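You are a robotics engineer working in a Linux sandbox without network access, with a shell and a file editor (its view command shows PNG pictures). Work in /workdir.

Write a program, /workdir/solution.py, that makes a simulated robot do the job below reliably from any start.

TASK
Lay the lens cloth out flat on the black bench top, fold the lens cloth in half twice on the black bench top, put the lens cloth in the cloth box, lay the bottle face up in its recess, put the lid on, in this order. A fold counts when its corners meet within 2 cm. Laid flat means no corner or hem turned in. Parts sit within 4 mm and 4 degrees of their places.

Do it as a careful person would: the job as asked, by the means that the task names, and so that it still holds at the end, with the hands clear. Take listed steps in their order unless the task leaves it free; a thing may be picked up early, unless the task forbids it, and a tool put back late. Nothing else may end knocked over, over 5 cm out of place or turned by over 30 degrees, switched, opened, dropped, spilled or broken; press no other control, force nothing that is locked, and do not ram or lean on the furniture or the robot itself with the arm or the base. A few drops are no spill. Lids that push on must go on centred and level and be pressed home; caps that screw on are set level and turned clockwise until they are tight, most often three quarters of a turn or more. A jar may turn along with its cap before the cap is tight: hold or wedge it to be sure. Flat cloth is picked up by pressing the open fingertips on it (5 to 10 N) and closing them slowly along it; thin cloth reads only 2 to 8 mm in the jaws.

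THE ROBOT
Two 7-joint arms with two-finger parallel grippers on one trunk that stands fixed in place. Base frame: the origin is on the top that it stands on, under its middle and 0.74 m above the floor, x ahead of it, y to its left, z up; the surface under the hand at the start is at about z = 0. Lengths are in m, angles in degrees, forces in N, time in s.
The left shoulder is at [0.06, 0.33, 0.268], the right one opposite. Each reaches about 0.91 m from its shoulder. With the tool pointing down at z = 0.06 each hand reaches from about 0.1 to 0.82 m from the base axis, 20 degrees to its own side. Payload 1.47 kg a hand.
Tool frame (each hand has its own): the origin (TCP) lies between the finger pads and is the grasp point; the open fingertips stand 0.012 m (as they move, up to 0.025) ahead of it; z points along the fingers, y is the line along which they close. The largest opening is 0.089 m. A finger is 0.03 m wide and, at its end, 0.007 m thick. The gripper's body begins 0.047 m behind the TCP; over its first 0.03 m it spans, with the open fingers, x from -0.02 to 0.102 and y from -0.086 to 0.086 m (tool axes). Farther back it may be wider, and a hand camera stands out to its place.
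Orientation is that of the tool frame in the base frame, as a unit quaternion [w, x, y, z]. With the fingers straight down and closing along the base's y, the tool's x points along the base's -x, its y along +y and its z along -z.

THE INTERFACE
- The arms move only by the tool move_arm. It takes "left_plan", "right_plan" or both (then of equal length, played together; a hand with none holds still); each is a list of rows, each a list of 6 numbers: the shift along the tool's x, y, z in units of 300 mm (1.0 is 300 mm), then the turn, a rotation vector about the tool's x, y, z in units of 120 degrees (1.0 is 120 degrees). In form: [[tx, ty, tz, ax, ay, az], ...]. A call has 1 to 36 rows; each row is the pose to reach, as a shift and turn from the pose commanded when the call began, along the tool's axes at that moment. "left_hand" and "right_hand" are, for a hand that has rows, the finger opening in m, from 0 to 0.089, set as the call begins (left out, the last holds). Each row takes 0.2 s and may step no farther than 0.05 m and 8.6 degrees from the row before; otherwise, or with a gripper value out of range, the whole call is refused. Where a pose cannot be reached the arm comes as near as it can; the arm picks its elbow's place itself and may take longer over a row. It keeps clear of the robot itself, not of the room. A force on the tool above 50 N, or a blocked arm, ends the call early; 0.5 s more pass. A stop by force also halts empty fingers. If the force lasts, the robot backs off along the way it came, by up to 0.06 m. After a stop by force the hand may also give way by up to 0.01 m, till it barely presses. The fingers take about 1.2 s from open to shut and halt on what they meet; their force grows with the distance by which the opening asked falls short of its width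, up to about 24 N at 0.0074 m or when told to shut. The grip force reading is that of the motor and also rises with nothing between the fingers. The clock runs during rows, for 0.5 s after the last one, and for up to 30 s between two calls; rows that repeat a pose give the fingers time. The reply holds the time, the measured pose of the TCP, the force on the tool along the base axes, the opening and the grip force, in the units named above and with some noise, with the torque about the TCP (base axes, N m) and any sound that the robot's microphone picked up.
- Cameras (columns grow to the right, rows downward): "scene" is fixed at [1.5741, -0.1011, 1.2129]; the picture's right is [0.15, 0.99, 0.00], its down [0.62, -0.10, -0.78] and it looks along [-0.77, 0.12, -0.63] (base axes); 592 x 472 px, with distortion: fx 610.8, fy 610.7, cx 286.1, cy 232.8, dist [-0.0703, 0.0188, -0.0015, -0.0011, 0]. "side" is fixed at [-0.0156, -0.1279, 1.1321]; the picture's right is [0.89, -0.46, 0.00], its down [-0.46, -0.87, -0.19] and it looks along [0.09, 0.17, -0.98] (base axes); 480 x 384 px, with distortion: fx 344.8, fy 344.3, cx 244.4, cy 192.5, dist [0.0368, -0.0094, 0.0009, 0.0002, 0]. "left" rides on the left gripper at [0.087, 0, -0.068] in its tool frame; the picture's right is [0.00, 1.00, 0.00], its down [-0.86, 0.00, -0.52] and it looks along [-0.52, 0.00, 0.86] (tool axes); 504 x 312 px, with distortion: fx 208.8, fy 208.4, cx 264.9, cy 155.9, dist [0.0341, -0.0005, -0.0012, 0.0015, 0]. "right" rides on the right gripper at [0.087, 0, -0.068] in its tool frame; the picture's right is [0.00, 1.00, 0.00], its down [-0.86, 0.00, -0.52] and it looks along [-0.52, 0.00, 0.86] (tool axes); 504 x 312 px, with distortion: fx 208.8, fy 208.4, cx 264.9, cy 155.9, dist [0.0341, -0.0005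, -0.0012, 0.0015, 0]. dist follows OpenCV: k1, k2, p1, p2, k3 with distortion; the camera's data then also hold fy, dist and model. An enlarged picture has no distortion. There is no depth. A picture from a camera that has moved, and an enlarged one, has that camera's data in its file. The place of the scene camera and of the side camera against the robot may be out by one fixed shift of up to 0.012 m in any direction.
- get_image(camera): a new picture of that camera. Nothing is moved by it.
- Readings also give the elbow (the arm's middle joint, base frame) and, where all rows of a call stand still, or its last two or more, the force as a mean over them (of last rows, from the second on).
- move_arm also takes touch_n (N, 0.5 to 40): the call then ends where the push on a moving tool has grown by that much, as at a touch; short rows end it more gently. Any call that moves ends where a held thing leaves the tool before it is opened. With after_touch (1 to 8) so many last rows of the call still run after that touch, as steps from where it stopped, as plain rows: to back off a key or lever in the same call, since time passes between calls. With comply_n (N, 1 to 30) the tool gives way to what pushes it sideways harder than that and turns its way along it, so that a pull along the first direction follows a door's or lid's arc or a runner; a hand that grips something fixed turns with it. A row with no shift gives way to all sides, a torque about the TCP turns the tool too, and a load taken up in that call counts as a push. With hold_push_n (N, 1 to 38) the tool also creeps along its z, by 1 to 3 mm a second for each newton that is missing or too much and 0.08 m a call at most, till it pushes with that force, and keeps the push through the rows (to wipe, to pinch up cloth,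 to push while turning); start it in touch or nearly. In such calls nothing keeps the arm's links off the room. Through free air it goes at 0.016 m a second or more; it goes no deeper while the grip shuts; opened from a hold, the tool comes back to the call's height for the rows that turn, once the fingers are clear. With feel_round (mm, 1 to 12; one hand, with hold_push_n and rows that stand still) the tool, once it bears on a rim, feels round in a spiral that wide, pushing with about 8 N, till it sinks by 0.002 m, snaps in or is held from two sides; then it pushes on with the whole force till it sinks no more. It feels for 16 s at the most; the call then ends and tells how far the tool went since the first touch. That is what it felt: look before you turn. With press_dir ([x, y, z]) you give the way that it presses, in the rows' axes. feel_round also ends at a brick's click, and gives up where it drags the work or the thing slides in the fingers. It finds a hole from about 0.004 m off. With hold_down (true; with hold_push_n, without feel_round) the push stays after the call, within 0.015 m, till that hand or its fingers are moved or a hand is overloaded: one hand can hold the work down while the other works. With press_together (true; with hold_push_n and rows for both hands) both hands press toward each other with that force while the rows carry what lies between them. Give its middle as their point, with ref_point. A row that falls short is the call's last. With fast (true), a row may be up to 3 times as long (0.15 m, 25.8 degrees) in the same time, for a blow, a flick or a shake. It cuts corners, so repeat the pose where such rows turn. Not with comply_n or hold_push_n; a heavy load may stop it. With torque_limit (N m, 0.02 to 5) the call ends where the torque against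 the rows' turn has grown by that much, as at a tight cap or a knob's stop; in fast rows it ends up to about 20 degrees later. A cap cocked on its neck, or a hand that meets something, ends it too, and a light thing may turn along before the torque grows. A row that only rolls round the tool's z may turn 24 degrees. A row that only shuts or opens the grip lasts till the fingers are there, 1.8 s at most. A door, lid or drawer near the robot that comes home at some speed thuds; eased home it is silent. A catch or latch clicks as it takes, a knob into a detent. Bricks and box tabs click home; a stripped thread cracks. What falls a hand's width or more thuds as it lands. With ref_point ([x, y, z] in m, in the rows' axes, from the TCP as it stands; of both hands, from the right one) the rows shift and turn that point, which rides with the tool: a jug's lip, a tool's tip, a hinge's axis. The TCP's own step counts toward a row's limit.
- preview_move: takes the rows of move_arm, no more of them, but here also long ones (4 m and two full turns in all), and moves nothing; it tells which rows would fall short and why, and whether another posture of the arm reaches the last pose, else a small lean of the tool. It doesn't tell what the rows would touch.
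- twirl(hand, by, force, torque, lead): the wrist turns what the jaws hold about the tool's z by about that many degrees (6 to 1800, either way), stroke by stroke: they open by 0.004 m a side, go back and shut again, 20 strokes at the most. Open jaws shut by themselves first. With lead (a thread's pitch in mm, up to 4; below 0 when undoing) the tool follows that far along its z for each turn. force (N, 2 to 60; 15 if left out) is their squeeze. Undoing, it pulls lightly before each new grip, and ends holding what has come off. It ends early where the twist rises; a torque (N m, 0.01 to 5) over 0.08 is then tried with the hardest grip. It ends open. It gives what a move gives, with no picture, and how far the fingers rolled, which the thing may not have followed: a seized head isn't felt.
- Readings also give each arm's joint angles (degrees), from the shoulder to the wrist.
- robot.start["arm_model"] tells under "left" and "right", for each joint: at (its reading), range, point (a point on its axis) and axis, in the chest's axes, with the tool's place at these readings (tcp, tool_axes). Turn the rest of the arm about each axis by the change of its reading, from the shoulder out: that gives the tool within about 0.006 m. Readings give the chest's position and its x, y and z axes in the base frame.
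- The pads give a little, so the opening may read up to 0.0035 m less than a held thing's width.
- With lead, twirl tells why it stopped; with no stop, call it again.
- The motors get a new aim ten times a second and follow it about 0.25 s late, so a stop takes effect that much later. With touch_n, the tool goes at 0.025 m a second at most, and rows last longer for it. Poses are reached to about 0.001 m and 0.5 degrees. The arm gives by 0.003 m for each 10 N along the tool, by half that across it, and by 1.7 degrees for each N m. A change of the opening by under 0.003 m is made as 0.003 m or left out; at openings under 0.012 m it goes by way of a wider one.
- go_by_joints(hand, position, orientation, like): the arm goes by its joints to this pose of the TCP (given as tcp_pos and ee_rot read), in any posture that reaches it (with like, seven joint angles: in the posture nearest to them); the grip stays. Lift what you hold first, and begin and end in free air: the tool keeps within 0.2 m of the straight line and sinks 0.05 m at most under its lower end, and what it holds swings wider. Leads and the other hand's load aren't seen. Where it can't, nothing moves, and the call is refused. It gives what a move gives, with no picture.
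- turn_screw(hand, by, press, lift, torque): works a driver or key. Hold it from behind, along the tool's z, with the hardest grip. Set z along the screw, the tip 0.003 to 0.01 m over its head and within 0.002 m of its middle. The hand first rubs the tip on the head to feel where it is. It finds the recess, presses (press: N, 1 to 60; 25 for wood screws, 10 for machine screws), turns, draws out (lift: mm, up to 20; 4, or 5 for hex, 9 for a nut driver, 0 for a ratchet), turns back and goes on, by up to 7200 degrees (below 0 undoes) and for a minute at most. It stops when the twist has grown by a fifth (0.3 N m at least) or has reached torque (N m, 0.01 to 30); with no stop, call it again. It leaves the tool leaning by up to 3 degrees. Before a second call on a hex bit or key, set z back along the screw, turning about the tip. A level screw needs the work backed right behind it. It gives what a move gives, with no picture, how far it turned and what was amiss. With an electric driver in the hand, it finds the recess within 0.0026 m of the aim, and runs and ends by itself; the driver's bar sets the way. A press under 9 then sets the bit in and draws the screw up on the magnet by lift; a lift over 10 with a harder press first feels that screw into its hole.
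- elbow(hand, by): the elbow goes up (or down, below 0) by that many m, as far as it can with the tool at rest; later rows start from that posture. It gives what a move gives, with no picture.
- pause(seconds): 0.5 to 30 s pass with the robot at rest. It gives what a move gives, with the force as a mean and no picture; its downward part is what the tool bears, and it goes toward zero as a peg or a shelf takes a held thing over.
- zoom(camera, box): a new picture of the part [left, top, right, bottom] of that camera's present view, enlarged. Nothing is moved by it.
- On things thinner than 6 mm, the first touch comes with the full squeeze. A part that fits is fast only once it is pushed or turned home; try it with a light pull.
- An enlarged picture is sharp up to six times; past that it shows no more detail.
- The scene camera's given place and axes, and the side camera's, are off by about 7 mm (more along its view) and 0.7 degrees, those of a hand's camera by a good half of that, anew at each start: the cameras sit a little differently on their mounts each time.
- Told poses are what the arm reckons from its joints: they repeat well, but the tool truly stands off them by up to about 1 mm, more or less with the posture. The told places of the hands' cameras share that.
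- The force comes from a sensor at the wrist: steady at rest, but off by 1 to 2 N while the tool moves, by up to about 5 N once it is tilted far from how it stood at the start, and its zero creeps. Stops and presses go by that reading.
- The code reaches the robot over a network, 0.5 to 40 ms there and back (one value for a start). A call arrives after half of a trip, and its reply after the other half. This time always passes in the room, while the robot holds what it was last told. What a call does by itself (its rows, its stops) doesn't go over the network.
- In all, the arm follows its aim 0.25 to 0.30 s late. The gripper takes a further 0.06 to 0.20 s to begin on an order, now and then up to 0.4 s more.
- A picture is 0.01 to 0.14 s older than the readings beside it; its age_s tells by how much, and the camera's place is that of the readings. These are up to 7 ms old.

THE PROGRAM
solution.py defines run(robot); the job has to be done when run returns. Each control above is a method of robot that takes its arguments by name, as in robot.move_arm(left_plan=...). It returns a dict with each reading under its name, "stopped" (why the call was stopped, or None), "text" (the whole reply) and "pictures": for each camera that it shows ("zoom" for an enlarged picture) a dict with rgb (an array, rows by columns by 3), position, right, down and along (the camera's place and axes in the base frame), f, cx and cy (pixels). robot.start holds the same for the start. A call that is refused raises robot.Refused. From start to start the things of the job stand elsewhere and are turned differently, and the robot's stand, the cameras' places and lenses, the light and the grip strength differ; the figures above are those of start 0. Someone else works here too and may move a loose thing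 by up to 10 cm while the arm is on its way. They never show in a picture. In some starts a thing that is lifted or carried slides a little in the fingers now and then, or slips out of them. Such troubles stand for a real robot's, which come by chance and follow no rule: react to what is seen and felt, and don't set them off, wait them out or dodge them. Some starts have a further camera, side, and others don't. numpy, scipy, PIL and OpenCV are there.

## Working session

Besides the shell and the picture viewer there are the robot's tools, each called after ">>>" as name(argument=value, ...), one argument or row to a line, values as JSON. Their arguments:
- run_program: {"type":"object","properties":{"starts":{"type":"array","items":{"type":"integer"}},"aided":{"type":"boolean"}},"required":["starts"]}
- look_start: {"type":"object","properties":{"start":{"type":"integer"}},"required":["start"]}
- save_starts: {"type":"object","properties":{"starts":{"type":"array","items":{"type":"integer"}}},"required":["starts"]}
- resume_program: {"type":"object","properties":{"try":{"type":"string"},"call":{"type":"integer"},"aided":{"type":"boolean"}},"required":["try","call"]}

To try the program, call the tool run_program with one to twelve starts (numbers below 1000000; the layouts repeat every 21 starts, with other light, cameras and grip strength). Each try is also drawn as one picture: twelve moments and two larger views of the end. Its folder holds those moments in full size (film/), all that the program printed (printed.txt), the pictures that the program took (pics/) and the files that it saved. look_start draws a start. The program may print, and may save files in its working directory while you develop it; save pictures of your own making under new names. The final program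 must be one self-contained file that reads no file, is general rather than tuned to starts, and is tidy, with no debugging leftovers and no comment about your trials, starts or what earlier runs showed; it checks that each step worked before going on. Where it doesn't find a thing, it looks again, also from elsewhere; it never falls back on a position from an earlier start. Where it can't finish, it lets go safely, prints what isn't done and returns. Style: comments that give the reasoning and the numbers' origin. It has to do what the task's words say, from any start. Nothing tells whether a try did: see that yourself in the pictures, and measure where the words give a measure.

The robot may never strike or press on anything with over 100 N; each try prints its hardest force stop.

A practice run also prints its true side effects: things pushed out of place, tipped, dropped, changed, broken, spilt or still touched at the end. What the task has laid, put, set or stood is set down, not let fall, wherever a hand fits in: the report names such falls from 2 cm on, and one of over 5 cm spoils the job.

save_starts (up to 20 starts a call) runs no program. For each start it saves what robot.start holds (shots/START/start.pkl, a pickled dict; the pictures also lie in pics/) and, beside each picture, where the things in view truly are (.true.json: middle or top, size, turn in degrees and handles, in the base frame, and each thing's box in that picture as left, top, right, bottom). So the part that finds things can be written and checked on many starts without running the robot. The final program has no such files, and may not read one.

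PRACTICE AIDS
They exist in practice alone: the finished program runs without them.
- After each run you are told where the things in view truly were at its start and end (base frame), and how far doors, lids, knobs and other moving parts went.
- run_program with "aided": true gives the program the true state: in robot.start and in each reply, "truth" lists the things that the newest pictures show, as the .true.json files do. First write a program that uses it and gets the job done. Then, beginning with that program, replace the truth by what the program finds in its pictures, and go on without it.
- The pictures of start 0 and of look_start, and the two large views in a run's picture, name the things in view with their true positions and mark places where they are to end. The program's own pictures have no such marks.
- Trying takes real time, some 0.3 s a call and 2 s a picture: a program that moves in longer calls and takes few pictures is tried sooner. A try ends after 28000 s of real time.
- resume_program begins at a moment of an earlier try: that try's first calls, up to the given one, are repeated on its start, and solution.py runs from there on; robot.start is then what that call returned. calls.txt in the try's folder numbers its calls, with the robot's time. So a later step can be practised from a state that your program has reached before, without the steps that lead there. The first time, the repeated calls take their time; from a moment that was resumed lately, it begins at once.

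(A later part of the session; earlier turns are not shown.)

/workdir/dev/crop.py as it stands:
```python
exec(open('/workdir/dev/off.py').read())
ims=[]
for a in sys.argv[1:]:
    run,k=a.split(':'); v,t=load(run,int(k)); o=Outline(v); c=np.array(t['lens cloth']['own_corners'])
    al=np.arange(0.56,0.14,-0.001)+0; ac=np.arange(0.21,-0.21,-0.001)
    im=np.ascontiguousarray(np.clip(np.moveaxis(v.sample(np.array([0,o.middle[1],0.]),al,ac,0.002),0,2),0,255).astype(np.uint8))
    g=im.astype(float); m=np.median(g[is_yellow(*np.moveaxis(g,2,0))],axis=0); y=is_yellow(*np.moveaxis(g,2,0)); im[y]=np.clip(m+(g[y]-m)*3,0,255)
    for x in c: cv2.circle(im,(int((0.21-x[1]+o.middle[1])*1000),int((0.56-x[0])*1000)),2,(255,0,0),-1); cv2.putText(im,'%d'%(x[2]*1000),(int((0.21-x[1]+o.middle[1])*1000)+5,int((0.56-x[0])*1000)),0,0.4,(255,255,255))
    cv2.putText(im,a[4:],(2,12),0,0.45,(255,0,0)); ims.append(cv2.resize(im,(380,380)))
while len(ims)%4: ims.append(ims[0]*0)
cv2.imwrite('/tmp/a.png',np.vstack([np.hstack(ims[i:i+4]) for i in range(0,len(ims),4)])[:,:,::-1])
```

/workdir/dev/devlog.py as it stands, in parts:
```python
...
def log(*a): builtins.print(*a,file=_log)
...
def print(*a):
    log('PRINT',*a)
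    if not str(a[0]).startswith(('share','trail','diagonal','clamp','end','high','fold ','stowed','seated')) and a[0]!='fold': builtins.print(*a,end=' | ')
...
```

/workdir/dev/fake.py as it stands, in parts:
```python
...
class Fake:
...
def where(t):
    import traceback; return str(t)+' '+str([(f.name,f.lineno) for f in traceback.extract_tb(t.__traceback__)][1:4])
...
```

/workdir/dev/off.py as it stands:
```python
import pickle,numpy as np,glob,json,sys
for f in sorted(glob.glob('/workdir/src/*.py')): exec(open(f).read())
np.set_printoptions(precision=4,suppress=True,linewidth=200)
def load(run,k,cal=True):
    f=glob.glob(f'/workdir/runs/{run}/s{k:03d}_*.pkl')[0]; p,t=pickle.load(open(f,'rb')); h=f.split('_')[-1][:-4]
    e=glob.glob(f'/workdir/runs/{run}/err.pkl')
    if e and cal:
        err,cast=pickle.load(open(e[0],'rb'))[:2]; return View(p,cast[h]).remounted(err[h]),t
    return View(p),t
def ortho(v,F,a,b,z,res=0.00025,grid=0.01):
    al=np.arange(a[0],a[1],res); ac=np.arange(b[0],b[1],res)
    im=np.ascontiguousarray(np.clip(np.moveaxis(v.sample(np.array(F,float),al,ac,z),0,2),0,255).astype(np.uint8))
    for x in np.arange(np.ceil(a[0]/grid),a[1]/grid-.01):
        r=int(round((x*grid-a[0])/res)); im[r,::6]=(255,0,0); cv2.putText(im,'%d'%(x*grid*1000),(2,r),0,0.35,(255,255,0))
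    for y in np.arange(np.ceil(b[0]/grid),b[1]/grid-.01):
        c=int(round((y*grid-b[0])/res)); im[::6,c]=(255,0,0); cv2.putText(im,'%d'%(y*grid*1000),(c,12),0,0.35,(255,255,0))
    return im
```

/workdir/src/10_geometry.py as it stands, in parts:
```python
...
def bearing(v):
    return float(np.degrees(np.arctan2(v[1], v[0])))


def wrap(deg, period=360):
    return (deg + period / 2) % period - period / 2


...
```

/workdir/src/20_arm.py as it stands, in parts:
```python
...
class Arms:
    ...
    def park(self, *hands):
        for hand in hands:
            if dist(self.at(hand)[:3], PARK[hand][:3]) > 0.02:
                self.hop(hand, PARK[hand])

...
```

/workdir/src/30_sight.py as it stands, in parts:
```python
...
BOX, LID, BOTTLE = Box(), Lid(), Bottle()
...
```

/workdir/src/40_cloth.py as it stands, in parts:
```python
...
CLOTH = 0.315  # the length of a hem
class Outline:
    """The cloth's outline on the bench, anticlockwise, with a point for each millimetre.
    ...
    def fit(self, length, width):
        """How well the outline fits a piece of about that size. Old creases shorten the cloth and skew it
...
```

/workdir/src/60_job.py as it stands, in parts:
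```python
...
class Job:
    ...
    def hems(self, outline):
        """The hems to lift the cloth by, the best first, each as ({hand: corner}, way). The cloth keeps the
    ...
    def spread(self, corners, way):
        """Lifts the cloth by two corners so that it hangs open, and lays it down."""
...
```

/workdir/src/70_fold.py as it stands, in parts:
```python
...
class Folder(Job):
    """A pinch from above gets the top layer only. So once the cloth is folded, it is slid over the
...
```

View /tmp/a.png

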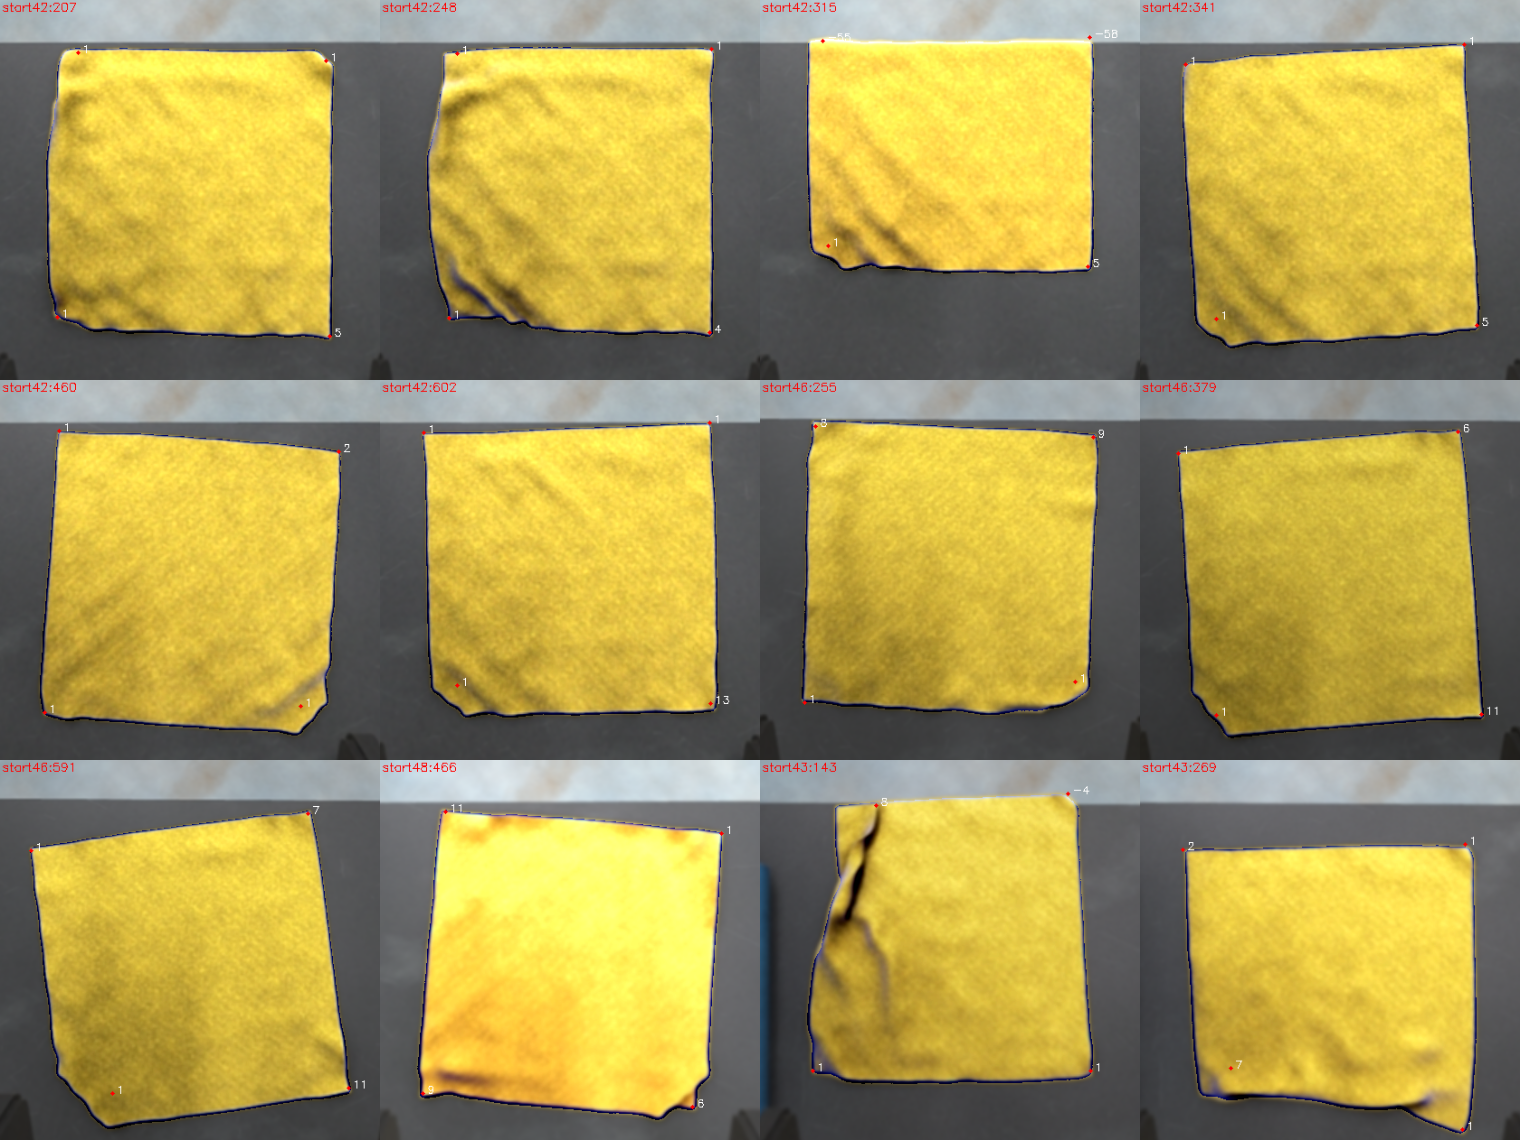

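```bash
cd /workdir; cat > dev/t31.py <<'E'
exec(open('/workdir/dev/fake.py').read())
def state(run,k):
    v,t=load(run,k); e,c,th=pickle.load(open(f'runs/{run}/err.pkl','rb'))
    J=Folder(Fake(verbose=False)); J.park(); J.things[BOX],J.things[LID],J.things[BOTTLE],J.place=th
    return J,Outline(v),t
if __name__=='__main__':
  for a in sys.argv[1:]:
    run,k=a.split(':'); J,o,t=state(run,int(k)); f=o.fit(CLOTH,CLOTH); print(a,o.share,f.corners.round(3).tolist(),f.gaps)
    for c,w in J.hems(o):
        A=J.arms; b=A.now; A.rehearsing=True
        try: J.spread(c,w); r='ok'
        except Trouble as e: r=where(e)
        A.now=b; A.rehearsing=False
        print('  ',w,int(wrap(bearing(c['left'].xy-c['right'].xy)-90)),c['left'].xy,c['right'].xy,r)
E
python3 dev/t31.py 060_start42:389 060_start42:502 060_start46:308 060_start46:416 060_start45:107 060_start45:166 060_start45:265 060_start45:328 060_start49:100
```

```text
060_start42:389 0.999965681750007 [[0.487, 0.202], [0.17, 0.179], [0.19, -0.133], [0.509, -0.111]] [0.0017 0.0217 0.0048 0.0022]
   -1 93 [ 0.1939 -0.1297] [ 0.507  -0.1108] the arms would meet [('spread', 317), ('move', 275)]
   -1 -84 [0.4861 0.2008] [0.1896 0.1697] ok
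   -1 0 [0.1896 0.1697] [ 0.1939 -0.1297] ok
   1 3 [0.4861 0.2008] [ 0.507  -0.1108] ok
   1 -86 [ 0.507  -0.1108] [ 0.1939 -0.1297] ok
   1 95 [0.1896 0.1697] [0.4861 0.2008] the arms would meet [('spread', 317), ('move', 275)]
060_start42:502 1.0006797536149803 [[0.189, -0.113], [0.504, -0.119], [0.518, 0.199], [0.2, 0.202]] [0.0203 0.0048 0.0072 0.0049]
   -1 86 [ 0.2033 -0.0981] [ 0.5017 -0.1152] ok
   -1 0 [0.2036 0.1992] [ 0.2033 -0.0981] ok
   1 -1 [0.511  0.1958] [ 0.5017 -0.1152] ok
   1 -93 [ 0.5017 -0.1152] [ 0.2033 -0.0981] ok
   1 89 [0.2036 0.1992] [0.511  0.1958] ok
060_start46:308 0.9963048402949529 [[0.167, -0.1], [0.483, -0.124], [0.513, 0.187], [0.196, 0.212]] [0.0276 0.0041 0.0037 0.0035]
   -1 83 [ 0.1914 -0.088 ] [ 0.4808 -0.1204] ok
   1 -5 [0.5095 0.1863] [ 0.4808 -0.1204] ok
   -1 -1 [0.1988 0.21  ] [ 0.1914 -0.088 ] ok
   1 -96 [ 0.4808 -0.1204] [ 0.1914 -0.088 ] ok
   1 85 [0.1988 0.21  ] [0.5095 0.1863] ok
060_start46:416 1.014508207049472 [[0.49, 0.204], [0.172, 0.187], [0.193, -0.131], [0.512, -0.111]] [0.0024 0.0278 0.0007 0.0044]
   -1 94 [ 0.1933 -0.1305] [ 0.5089 -0.1073] the arms would meet [('spread', 317), ('move', 275)]
   -1 0 [0.1912 0.1667] [ 0.1933 -0.1305] ok
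   -1 -83 [0.4882 0.2025] [0.1912 0.1667] ok
   1 3 [0.4882 0.2025] [ 0.5089 -0.1073] ok
   1 -85 [ 0.5089 -0.1073] [ 0.1933 -0.1305] ok
   1 96 [0.1912 0.1667] [0.4882 0.2025] the arms would meet [('spread', 317), ('move', 275)]
060_start45:107 0.39445543369401626 [[0.321, -0.278], [0.366, -0.364], [0.476, -0.122], [0.179, -0.007]] [0.0177 0.002  0.0255 0.0095]
060_start45:166 0.35344902417677787 [[0.161, -0.013], [0.333, -0.335], [0.587, -0.251], [0.443, -0.171]] [0.0187 0.003  0.1356 0.0276]
060_start45:265 0.36297184625949325 [[0.031, -0.27], [0.298, -0.416], [0.486, -0.096], [0.177, -0.009]] [0.2591 0.0867 0.0582 0.0045]
060_start45:328 0.3644352311515797 [[0.344, -0.265], [0.387, -0.351], [0.454, -0.117], [0.213, -0.0]] [0.0103 0.018  0.0108 0.0007]
060_start49:100 0.36732324669286054 [[0.016, -0.274], [0.25, -0.401], [0.558, -0.113], [0.144, -0.009]] [0.2829 0.086  0.0898 0.0511]
```

```bash
cd /workdir; cat dev/t23.py; cat > dev/t32.py <<'E'
exec(open('/workdir/dev/off.py').read())
import re
for run in sys.argv[1:]:
    L=open(f'runs/{run}/log.txt').read().split('\n'); st=[int(l.split()[1]) for l in L if l.startswith('STATE')]
    for l in L:
        if l.startswith('BEGIN first_fold'):
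            k=int(l.split()[2]); ks=[x for x in st if x>=k][:3]
            for i,kk in enumerate(ks):
                v,t=load(run,kk); c=np.array(t['lens cloth']['own_corners'])
                if i==0: o=sorted(range(4),key=lambda j:(c[j,0]<c[:,0].mean(),c[j,1]<c[:,1].mean())); ref=c[o].mean(axis=0)*[1,1,0]
                print(run,kk,'FL FR NL NR' if i==0 else '           ',((c[o]-(ref if i==0 else c[o[1]]*[1,1,0]))*1000).round().astype(int).tolist())
E
python3 dev/t32.py 060_start{43,44,45,47,48,49,50,51,52,53}; grep -B8 -A3 "passed its limit" runs/060_start44/log.txt | cut -c1-170 | head -14;  grep -B8 -A3 "passed its limit" runs/060_start48/log.txt | cut -c1-170 | head -14
```

```text
import re,sys,numpy as np,ast
for run in sys.argv[1:]:
    L=open(f'runs/{run}/log.txt').read().split('\n'); last=None
    print(run)
    for i,l in enumerate(L):
        if l.startswith('   cloth'): last=l
        if l.startswith('BEGIN') and l.split()[1] in('first_fold','second_fold','stow','pack_bottle') or l.startswith('PRINT end'):
            c=np.array(ast.literal_eval(last[9:last.index(']]')+2])); print('  ',l[:22].ljust(22),(c*1000).round().astype(int).tolist())
060_start43 355 FL FR NL NR [[157, 152, 1], [151, -158, 1], [-155, 154, 1], [-155, -149, 1]]
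060_start43 376             [[-1, 5, 2], [0, 0, 1], [-310, 2, 13], [-308, -4, 10]]
060_start43 409             [[-1, -1, 10], [0, 0, 8], [0, -5, 1], [2, -8, 1]]
060_start44 209 FL FR NL NR [[155, 154, 4], [156, -154, 1], [-156, 155, 1], [-156, -156, 1]]
060_start44 230             [[-1, 1, 10], [0, 0, 8], [-313, -9, 4], [-311, -5, 4]]
060_start44 263             [[-2, 1, 14], [0, 0, 13], [-1, -3, 2], [-4, 0, 3]]
060_start45 578 FL FR NL NR [[141, 172, 2], [161, -131, 20], [-161, 130, 19], [-143, -171, 1]]
060_start45 599             [[19, 23, 5], [0, 0, 1], [-286, 10, 21], [-299, 15, 7]]
060_start47 170 FL FR NL NR [[151, 144, 1], [156, -158, 10], [-153, 164, 2], [-154, -150, 1]]
060_start47 191             [[-12, 4, 1], [0, 0, 1], [-323, 7, 5], [-315, 4, 3]]
060_start47 224             [[-13, 5, 3], [0, 0, 1], [-6, 1, 1], [-13, 2, 2]]
060_start48 582 FL FR NL NR [[157, 156, 5], [152, -154, 11], [-152, 153, 12], [-157, -154, 6]]
060_start48 601             [[4, 4, 5], [0, 0, 1], [-309, 1, 17], [-316, -6, 3]]
060_start48 634             [[7, 3, 11], [0, 0, 6], [-1, 1, 1], [4, -11, 2]]
060_start49 271 FL FR NL NR [[117, 179, 1], [178, -126, 10], [-185, 117, 11], [-109, -170, 1]]
060_start49 292             [[-4, 6, 3], [0, 0, 1], [-314, 1, 17], [-311, -3, 9]]
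060_start49 325             [[-7, 5, 9], [0, 0, 3], [-3, 2, 1], [-6, -2, 3]]
060_start50 201 FL FR NL NR [[161, 150, 1], [144, -154, 9], [-144, 158, 1], [-159, -154, 1]]
060_start50 222             [[12, 14, 1], [0, 0, 10], [-297, 17, 3], [-302, 10, 2]]
060_start50 263             [[4, 10, -19], [0, 0, -14], [-301, 14, 3], [-306, 7, 2]]
060_start51 338 FL FR NL NR [[158, 147, 2], [145, -152, 11], [-154, 154, 6], [-151, -148, 18]]
060_start51 359             [[4, 8, 13], [0, 0, 7], [-309, 9, 10], [-294, -11, 1]]
060_start51 392             [[-2, 5, 15], [0, 0, 11], [-2, 9, 1], [-16, -11, 6]]
060_start52 219 FL FR NL NR [[151, 152, 17], [158, -158, 1], [-159, 154, 1], [-151, -148, 17]]
060_start52 240             [[-11, 1, 20], [0, 0, 2], [-321, 7, 7], [-314, 3, 1]]
060_start52 277             [[-2, -17, 24], [0, 0, 7], [22, -215, 4], [73, -228, 13]]
060_start52 541 FL FR NL NR [[141, 149, 18], [156, -143, 1], [-161, 149, 1], [-136, -154, 15]]
060_start52 562             [[-7, 1, 18], [0, 0, 6], [-312, 4, 8], [-303, -7, 1]]
060_start53 223 FL FR NL NR [[143, 170, 1], [168, -138, 1], [-168, 138, 4], [-143, -170, 6]]
060_start53 244             [[3, 6, 22], [0, 0, 16], [-307, 10, 8], [-312, 6, 1]]
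060_start53 277             [[2, 4, 14], [0, 0, 11], [-3, -1, 1], [1, -1, 5]]
[#100 168s real 337] go_by_joints {}
     right [ 0.42  -0.451  0.26  -0.    -0.115 -0.344] F [0.6, 0.2, -0.3] w 0.0888 0.0 j [-16, -18, -2, 130, 0, 68, -18]
[#101 170s real 339] go_by_joints {}
     left [  0.329   0.14    0.121 -47.797  -0.093  -0.21 ] F [-0.1, 0.0, 0.0] w 0.0399 0.1 j [35, -17, 0, 154, 0, 43, -12]
[#102 173s real 342] move_arm {'left_plan': 7, 'left_hand': 0.0}
     left [  0.327   0.139   0.045 -47.797   0.151   0.058] F [-0.3, 0.0, 0.1] w 0.0 21.9 j [35, -4, 0, 157, 0, 26, -12]
[#103 175s real 345] move_arm {'left_plan': 1, 'touch_n': 2}
     left [  0.329   0.14    0.025 -47.797   0.256   0.012] F [0.2, -0.3, 1.0] w 0.0 0.1 j [34, 0, 0, 157, 0, 22, -13]
   !! ['stopped in row 1 (left hand): the force on the tool passed its limit at 50 N (the readings are from after the stop); the commanded pose is now the measured one']
PRINT laying the cloth flat: stopped in row 1 (left hand): the force on the tool passed its limit at 50 N (the readings are from after the stop); the commanded pose is no
[#104 176s real 347] move_arm {'left_plan': 1, 'left_hand': 0.03}
     left [  0.329   0.14    0.025 -47.902   0.151   0.058] F [-0.9, -0.5, 2.0] w 0.0297 0.0 j [34, 0, 0, 157, 0, 22, -13]
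[#105 178s real 349] move_arm {'left_plan': 6}
[#471 762s real 1330] move_arm {'right_plan': 1, 'hold_push_n': 5, 'right_hand': 0.07}
     right [  0.191  -0.13    0.025 -49.798  -0.     -0.   ] F [0.9, 0.4, 0.4] w 0.0698 0.1 j [43, -16, 17, 175, 13, 21, 97]
[#472 762s real 1331] move_arm {'right_plan': 1}
     right [  0.191  -0.131   0.06  -49.798  -0.048  -0.104] F [0.9, 0.4, 0.1] w 0.0698 0.0 j [44, -28, 16, 174, 14, 33, 97]
[#473 764s real 1332] move_arm {'right_plan': 6, 'right_hand': 0.0}
     right [  0.18   -0.14    0.047 -50.055   0.201   0.159] F [0.9, 0.4, 0.3] w 0.0 23.1 j [46, -28, 17, 177, 15, 30, 97]
[#474 766s real 1334] move_arm {'right_plan': 1, 'touch_n': 2}
     right [  0.18   -0.139   0.026 -49.951  -0.104   0.048] F [0.6, -0.4, 2.7] w 0.0 22.7 j [45, -20, 18, 177, 16, 22, 97]
   !! ['stopped in row 1 (right hand): the force on the tool passed its limit at 50 N (the readings are from after the stop); the commanded pose is now the measured one']
PRINT laying the cloth flat: stopped in row 1 (right hand): the force on the tool passed its limit at 50 N (the readings are from after the stop); the commanded pose is n
[#475 767s real 1337] move_arm {'right_plan': 1, 'right_hand': 0.03}
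     right [  0.181  -0.138   0.026 -49.951  -0.104   0.048] F [1.3, 0.7, 2.8] w 0.0296 0.1 j [45, -20, 18, 177, 16, 22, 97]
[#476 769s real 1339] move_arm {'right_plan': 6}
```

```bash
cd /workdir; python3 dev/crop.py 060_start45:578 060_start45:599 060_start50:201 060_start50:222 060_start51:338 060_start51:359 060_start52:219 060_start52:240 060_start48:582 060_start48:601 060_start47:170 060_start47:191
```

```text
(no output)
```

View /tmp/a.png

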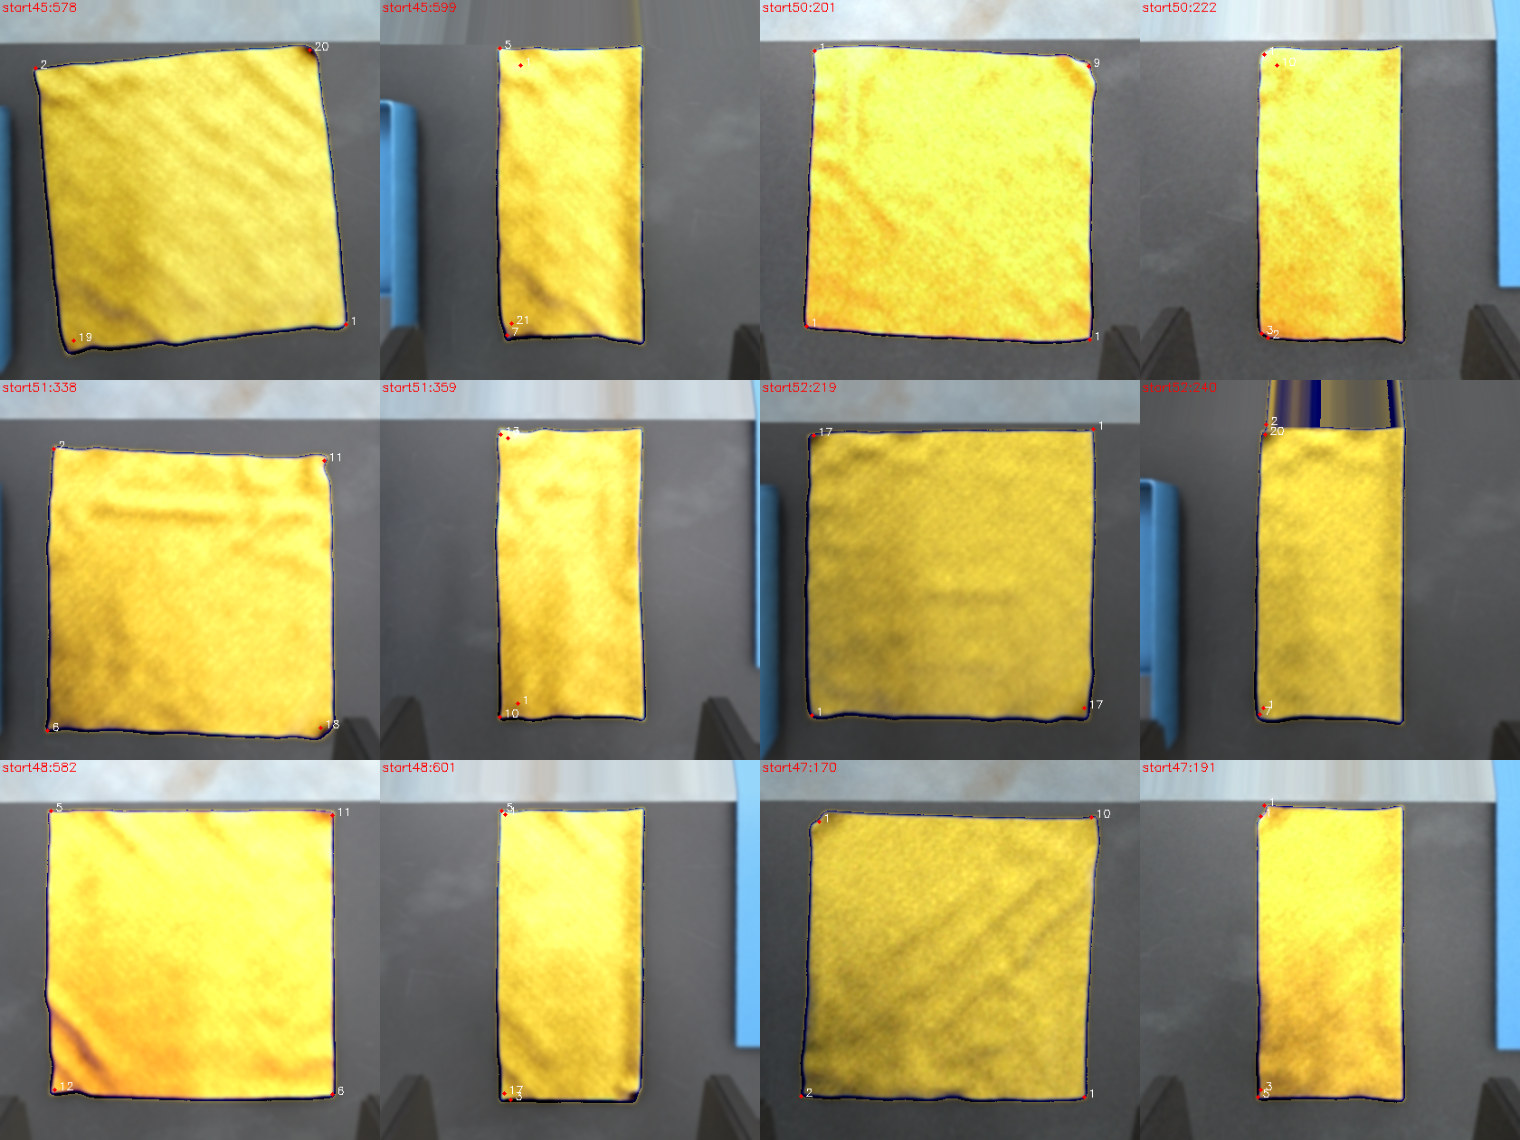

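```bash
cd /workdir; cat > dev/t33.py <<'E'
import re,sys,ast,numpy as np
# per own corner: P = pinched near it, S = splayed near it; then height at each look
for run in sys.argv[1:]:
    L=open(f'runs/{run}/log.txt').read().split('\n'); c=None; H=[[] for _ in range(4)]; act=''; marks=['']*4; head=[]
    for i,l in enumerate(L):
        if l.startswith('   cloth'): c=np.array(ast.literal_eval(l[9:l.index(']]')+2]))
        if l.startswith('BEGIN'): act=l.split()[1]
        if l.startswith('PRINT way'): way=l.split()[2]
        if l.startswith('[#') and 'hold_push_n' in l and c is not None and ("_hand': 0.014" in l or "'hold_push_n': 5, " in l and "_hand': 0.05" in l):
            p=np.array([float(x) for x in re.findall(r'-?\d+\.\d*',L[i+1])[:2]]); d=np.linalg.norm(c[:,:2]-p,axis=1); k=d.argmin()
            if d[k]<0.05: marks[k]+=('P' if '0.014' in l else 'S')+'%d'%(d[k]*1000)
        if l.startswith('STATE'):
            op=float(l.split()[2])
            if op>0.75:
                head.append((act[:3]+(way if act=='spread' else '')).ljust(4))
                cells=[marks[k]+':'+('%d'%(c[k,2]*1000) if c[k,2]>0 else 'v') for k in range(4)]; w=max(max(map(len,cells)),len(head[-1]))
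                head[-1]=head[-1].ljust(w)
                for k in range(4): H[k].append(cells[k].ljust(w))
                marks=['']*4
    print(run); print('  ',' '.join(head))
    for k in range(4): print(k,'',' '.join(H[k]))
E
python3 dev/t33.py 060_start{42,43,44,45,46,47,48,49,50,51,52,53} | cut -c1-210
```

```text
060_start42
   spr1           smo   smo   spr-1 smo  dra  smo   dra  dra  spr-1 smo   dra  dra  smo   dra  spr-1  smo   dra  smo   dra 
0  P30P17P24P12:1 S18:1 S16:1 :v    :v   :1   S18:1 :1   :1   P18:1 :1    :1   :1   S17:1 :1   :v     :v    :1   S18:1 :1  
1  :1             S10:1 S18:1 P20:1 S5:1 :1   S13:1 :1   :1   P13:1 S11:1 :1   :1   S15:1 :1   P4:1   S14:1 :1   S16:1 :1  
2  P23P26P23:5    :4    :4    P22:5 :5   :5   :5    :5   :5   :v    :v    :2   :2   :2    :2   P19:13 :13   :13  :13   :13 
3  P20:1          S13:1 :1    :v    :v   :1   :1    :v   :1   :v    :v    :1   :1   :1    :1   :v     :v    :1   :1    :1  
060_start43
   spr1     smo   dra  smo   dra  dra   smo   smo   dra  spr-1 smo  dra 
0  P29P35:8 :8    :9   :8    :12  :2    :2    :2    :2   :v    :v   :1  
1  :1       S9:1  :1   S19:1 :1   P20:4 :7    :7    :7   :v    :v   :1  
2  P18:1    S17:1 :1   :1    :1   P19:1 S28:1 :1    :1   P17:1 :1   :1  
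3  P18:v    :v    :1   :1    :1   :1    :1    S20:1 :1   P17:1 S8:1 :1  
060_start44
   spr-1    smo   dra 
0  P39P17:1 :1    :1  
1  :v       :v    :1  
2  P22P21:v :v    :4  
3  P14P16:1 S12:1 :1  
060_start45
   spr-1                         smo   dra  dra  smo  
0  P18P16P37P19P17P18S13S17P15:1 S13:1 :1   :1   :1   
1  :v                            :v    :18  :18  S8:20
2  P31P18P18P13P17P14S13:v       :v    :2   :3   :2   
3  S5S14P17:21                   S4:19 :19  :19  :19  
060_start46
   spr1              smo   smo   dra  dra  spr-1  smo  dra  dra  smo  dra  dra  spr-1 smo   dra  dra  smo   dra  dra  spr-1  dra  dra  dra  dra  dra  dra  spr-1 
0  :1                :1    :1    :1   :1   :v     :v   :1   :1   :1   :1   :1   :v    :v    :1   :1   :1    :1   :1   :v     :1   :1   :1   :1   :1   :1   :v    
1  P14:1             S20:1 S19:1 :1   :1   P2:1   S7:1 :1   :1   S8:1 :1   :1   P25:1 S12:1 :1   :1   S13:1 :1   :1   P31:1  :1   :1   :1   :1   :1   :1   P10:9 
2  P20P27P32P43P17:9 :9    :9    :10  :9   P18:21 :12  :11  :11  :11  :11  :11  P20:8 :8    :8   :8   :8    :8   :8   P21:12 :11  :11  :11  :11  :11  :10  P22:18
3  P17P16:8          :9    :9    :9   :9   :v     :v   :6   :6   :6   :6   :6   :v    :v    :7   :7   :7    :6   :7   :v     :7   :7   :7   :8   :7   :7   :v    
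060_start47
   spr1        
0  P6:2        
1  P12:1       
2  P18P23P18:10
3  P46:1       
060_start48
   spr1              smo    dra  dra  dra  spr-1 smo  dra  dra  smo  smo  dra  dra  spr-1 smo   dra 
0  P29P17S19S10P17:v :v     :6   :6   :6   :v    :v   :1   :1   :1   :1   :2   :1   P19:6 :6    :6  
1  :4                :3     :3   :3   :3   :v    :v   :11  :11  :11  :11  :11  :11  :v    :v    :11 
2  P42P21:4          :4     :3   :3   :3   P18:9 :9   :9   :9   :9   :9   :7   :8   :v    :v    :5  
3  P17P18S2P18:20    S18:15 :16  :16  :16  P20:6 S7:6 :6   :6   :6   S4:5 :20  :16  P18:4 S5:13 :12 
060_start49
   spr1            smo   dra  dra  dra  dra 
0  P18P24P15P18:11 :10   :10  :10  :9   :10 
1  P18:1           S18:1 :1   :1   :1   :1  
2  P13P18:12       :12   :11  :11  :11  :11 
3  :1              S4:1  :1   :1   :1   :1  
060_start50
   spr1        smo   dra  spr1              smo 
0  P36P17P22:1 S14:v :1   P17:1             :1  
1  P16:1       S10:4 :9   P18P12P3P17:3     S8:2
2  P19:1       :1    :1   P18P19P20S19S26:4 :3  
3  :1          :1    :1   :1                S2:1
060_start51
   spr1         smo  
0  P26P14:1     S9:11
1  P25P18:2     :2   
2  P18:6        :6   
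3  P20P20S11:12 S5:18
060_start52
   spr-1       dra  smo   spr-1     smo   dra  smo    dra  spr1  
0  P7:v        :1   :1    P15:1     S12:1 :1   :1     :1   :1    
1  P17P15:17   :16  :17   P19:v     :v    :19  S9:11  :11  P17:18
2  P15P21P17:2 :1   S18:1 :v        :v    :1   :1     :1   P19:1 
3  P18:v       :20  S8:17 P15P14:18 S3:6  :6   S10:14 :10  :15   
060_start53
   spr1     smo   dra  dra 
0  P16:6    :6    :6   :6  
1  P11:1    S23:v :1   :1  
2  P22P16:1 S20:2 :1   :1  
3  :4       :4    :4   :4  
```

```bash
cd /workdir; cat dev/c1.py dev/c2.py dev/c3.py; for r in 053_start21 054_start21 055_start21 056_start2 057_start2 058_start2; do echo "== $r"; cut -c1-900 runs/$r/printed.txt; done
```

```text
def main(r):
    J=resume(r); A=J.arms; E=J.eyes; h='left'; A.park('right')
    def look(tag):
        c=TC(r)[3] if 'lens cloth' in r.truth else np.array([0.484,0.183,0])
        E.look(h,c[:2],0.17,0.06,45); stack(r,tag); return TC(r)[3][:2]
    c=look('start'); inw=-135
    xy=c+0.008*towards(inw)
    J.press(h,A.grasp_pose(h,xy,inw+90),0.0,15); A.grip([h],0.0,rest=15,hold_push_n=15); A.rise([h],0.1)
    c=look('press tip')
    xy=c+0.025*towards(inw)
    J.press(h,A.grasp_pose(h,xy,inw+90),0.0,15); A.grip([h],0.0,rest=15,hold_push_n=15); A.rise([h],0.1)
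    c=look('press 25')
    # ironing with the other hand holding
    J.press('right',A.grasp_pose('right',c+0.2*towards(inw),0),0.05,10)
    xy=c+0.06*towards(inw)
    J.press(h,A.grasp_pose(h,xy,inw+90),0.0,3); A.move({h:shifted(A.at(h),-0.075*towards(inw))},step=0.006,exact=True,hold_push_n=3); A.rise([h],0.1)
    A.rise(['right'],0.1); A.park('right')
    c=look('iron')
def main(r):
    J=resume(r); A=J.arms; E=J.eyes
    A.park('left'); f=J.see_cloth('right').fit(CLOTH,CLOTH)[0]; print(f)
    r0=A.rise
    def rise(h,z,**k):
        r0(h,z,**k)
        if z>0.18: A.grip(HANDS,0.,rest=5); side(r,np.array([0.35,0.03,0.1]),0.22); stack(r,'hang'); print(A.opening('left'),A.opening('right'))
    A.rise=rise
    J.first_fold(f+[0,0.004,0]); A.rise=r0
    J.see_fold(CLOTH); stack(r,'f1'); A.park('right')
    c=TC(r)
    for k in (3,0):
        for yaw,lean in ((-90,0),(90,0),(90,30)):
            q=pose(c[k][:2],0,yaw,(0,lean)); rot=rotation(q); ray=rot.apply([-np.sin(np.radians(25)),0,np.cos(np.radians(25))])
            q[:3]=np.r_[c[k][:2],0]-ray*0.17-rot.apply(CAMERA)
            try:
                A.hop('left',q); A.grip(['left'],0.089); E.snap('left',np.r_[c[k][:2],0],0.05)
            except Trouble as t: print(t)
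def T(r,tag,p=(0.35,0,0.03)): side(r,np.array(p),0.2); stack(r,tag)
def main(r):
    J=resume(r); A=J.arms; E=J.eyes
    A.park('right'); T(r,'start'); c=TC(r)[3]
    o=0.022; by=BENCH_FRONT+o-c[0]-0.006
    J.slide('left',np.array([0.42,0.033]),np.array([by,0])); T(r,'out'); c=TC(r)[3]
    q=pose((BENCH_FRONT+0.012,c[1]-0.008),0.07,90)
    A.move({'left':[raised(q,0.12),q]},grip=0.0,rest=4); A.move({'left':raised(q,0.005)},step=0.01); T(r,'down',(0.52,c[1],0))
    A.move({'left':[shifted(raised(q,0.005),[0.025,0]),shifted(raised(q,0.12),[0.025,0])]}); T(r,'up',(0.52,c[1],0))
    J.slide('left',np.array([0.28,0.033]),np.array([-by,0])); T(r,'back')
    A.park('left'); frame=J.see_cloth('right').fit(CLOTH,CLOTH)[0]
    arms=A; line = wrap(frame[2], 90)
    spots = {h: (frame[:2] + (HALF - 0.02) * SIDE[h] * towards(line), line) for h in HANDS}
    J.park()
    for h in ("right", "left"): arms.hop(h, raised(arms.grasp_pose(h, *spots[h]), 0.12))
    J.pinch(spots, 0.04)
    half = dist(arms.at("left")[:2], arms.at("right")[:2]) / 2
    def pair(along, z): return {h: pose((BENCH_FRONT - 0.012 - HALF + half * SIDE[h], J.lane - along), z) for h in HANDS}
    def go(*course,**k): arms.move({h: [pair(along, z)[h] for along, z in course] for h in HANDS}, step=0.025,**k)
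    H=HALF
    for name,start,course in (('std',-H/2-0.05,[(-H/2-0.015,H-0.01),(H/2-0.075,0.05),(H/2-0.015,0.034)]),
                        ('drag',-H/2-0.09,[(-H/2-0.055,H-0.01),(H/2-0.105,0.05),(H/2-0.015,0.034)]),
                        ('flat',-H/2-0.09,[(-H/2-0.05,H),(H/2-0.08,0.09),(H/2-0.015,0.034)])):
        arms.rise(HANDS, HALF + 0.04, step=0.02); go((start,H+0.03),rest=3); T(r,'hang')
        go(*course); T(r,name)
    arms.grip(HANDS, 0.014); T(r,'open')
    arms.move({h:[shifted(raised(arms.at(h),0.045),[0,-0.01]),shifted(raised(arms.at(h),0.12),[0,-0.01])] for h in HANDS}); T(r,'free')
== 053_start21
start #6 [[180, 192, 8], [185, -119, 1], [497, -122, 6], [484, 183, 16]] top 0.016 | press tip #15 [[180, 192, 8], [185, -119, 1], [497, -122, 6], [485, 184, 16]] top 0.016 | press 25 #24 [[180, 192, 8], [185, -119, 1], [497, -122, 6], [484, 184, 16]] top 0.016 | EXC Trouble('the arms would meet')
== 054_start21
[ 0.336  0.033 89.46 ] | hang #20 [[177, 53, 33], [187, 42, 32], [498, 19, 33], [481, 54, 34]] top 0.188 | 0.0027 0.0027 | fold [  0.346  -0.062 179.68 ] 0.0074 [0.002 0.002 0.001 0.001] [0.162 0.331] | f1 #28 [[190, 17, 9], [198, 14, 3], [515, 2, 1], [497, 14, 19]] top 0.019 | 
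== 055_start21
start #5 [[180, 192, 8], [185, -119, 1], [497, -122, 6], [484, 183, 16]] top 0.016 | out #13 [[225, 189, 8], [224, -120, 1], [538, -126, -7], [533, 181, 13]] top 0.013 | down #18 [[231, 195, 8], [225, -118, 1], [538, -126, -8], [529, 184, -23]] top 0.008 | up #21 [[231, 195, 8], [225, -118, 1], [538, -126, -8], [541, 180, -13]] top 0.008 | back #29 [[187, 195, 8], [185, -119, 1], [498, -123, 5], [495, 183, 16]] top 0.016 | hang #48 [[186, 88, 22], [196, 79, 21], [508, 65, 24], [493, 92, 26]] top 0.177 | std #51 [[186, 17, 9], [193, 14, 3], [510, 10, 1], [495, 15, 17]] top 0.025 | hang #55 [[187, 130, 21], [198, 125, 21], [510, 114, 25], [491, 139, 28]] top 0.178 | drag #58 [[186, 18, 9], [193, 14, 3], [510, 9, 1], [496, 14, 17]] top 0.024 | hang #62 [[187, 130, 22], [197, 124, 22], [510, 116, 24], [491, 140, 28]] top 0.178 | flat #65 [[187, 17, 9], [194, 13, 2], [511, 7, 1], [497, 14, 17
== 056_start2
flat #4 [[177, 193, 1], [184, -120, 8], [497, -118, 5], [493, 192, 1]] top 0.01 | [3. 2. 4. 2.] | left True 0.0025 | right False 0.0009 | EXC Slip('the cloth has slipped')
== 057_start2
flat #4 [[177, 193, 1], [184, -120, 8], [497, -118, 5], [493, 192, 1]] top 0.01 | [3. 2. 4. 2.] | left True 0.0025 | right True 0.0012 | half 0.14 | EXC Slip('stopped in row 10 (right hand): the held thing left the tool; the commanded pose is now the me
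== 058_start2
flat #4 [[177, 193, 1], [184, -120, 8], [497, -118, 5], [493, 192, 1]] top 0.01 | [3. 2. 4. 2.] | left True 0.0025 | right True 0.0019 | half 0.14 | flat #39 [[223, 224, 1], [238, -89, 9], [535, -68, -21], [527, 228, -13]] top 0.01 | [ 3.  4. 27. 12.] | left False 0.0 | right False 0.0 | EXC Slip('the cloth has slipped')
```

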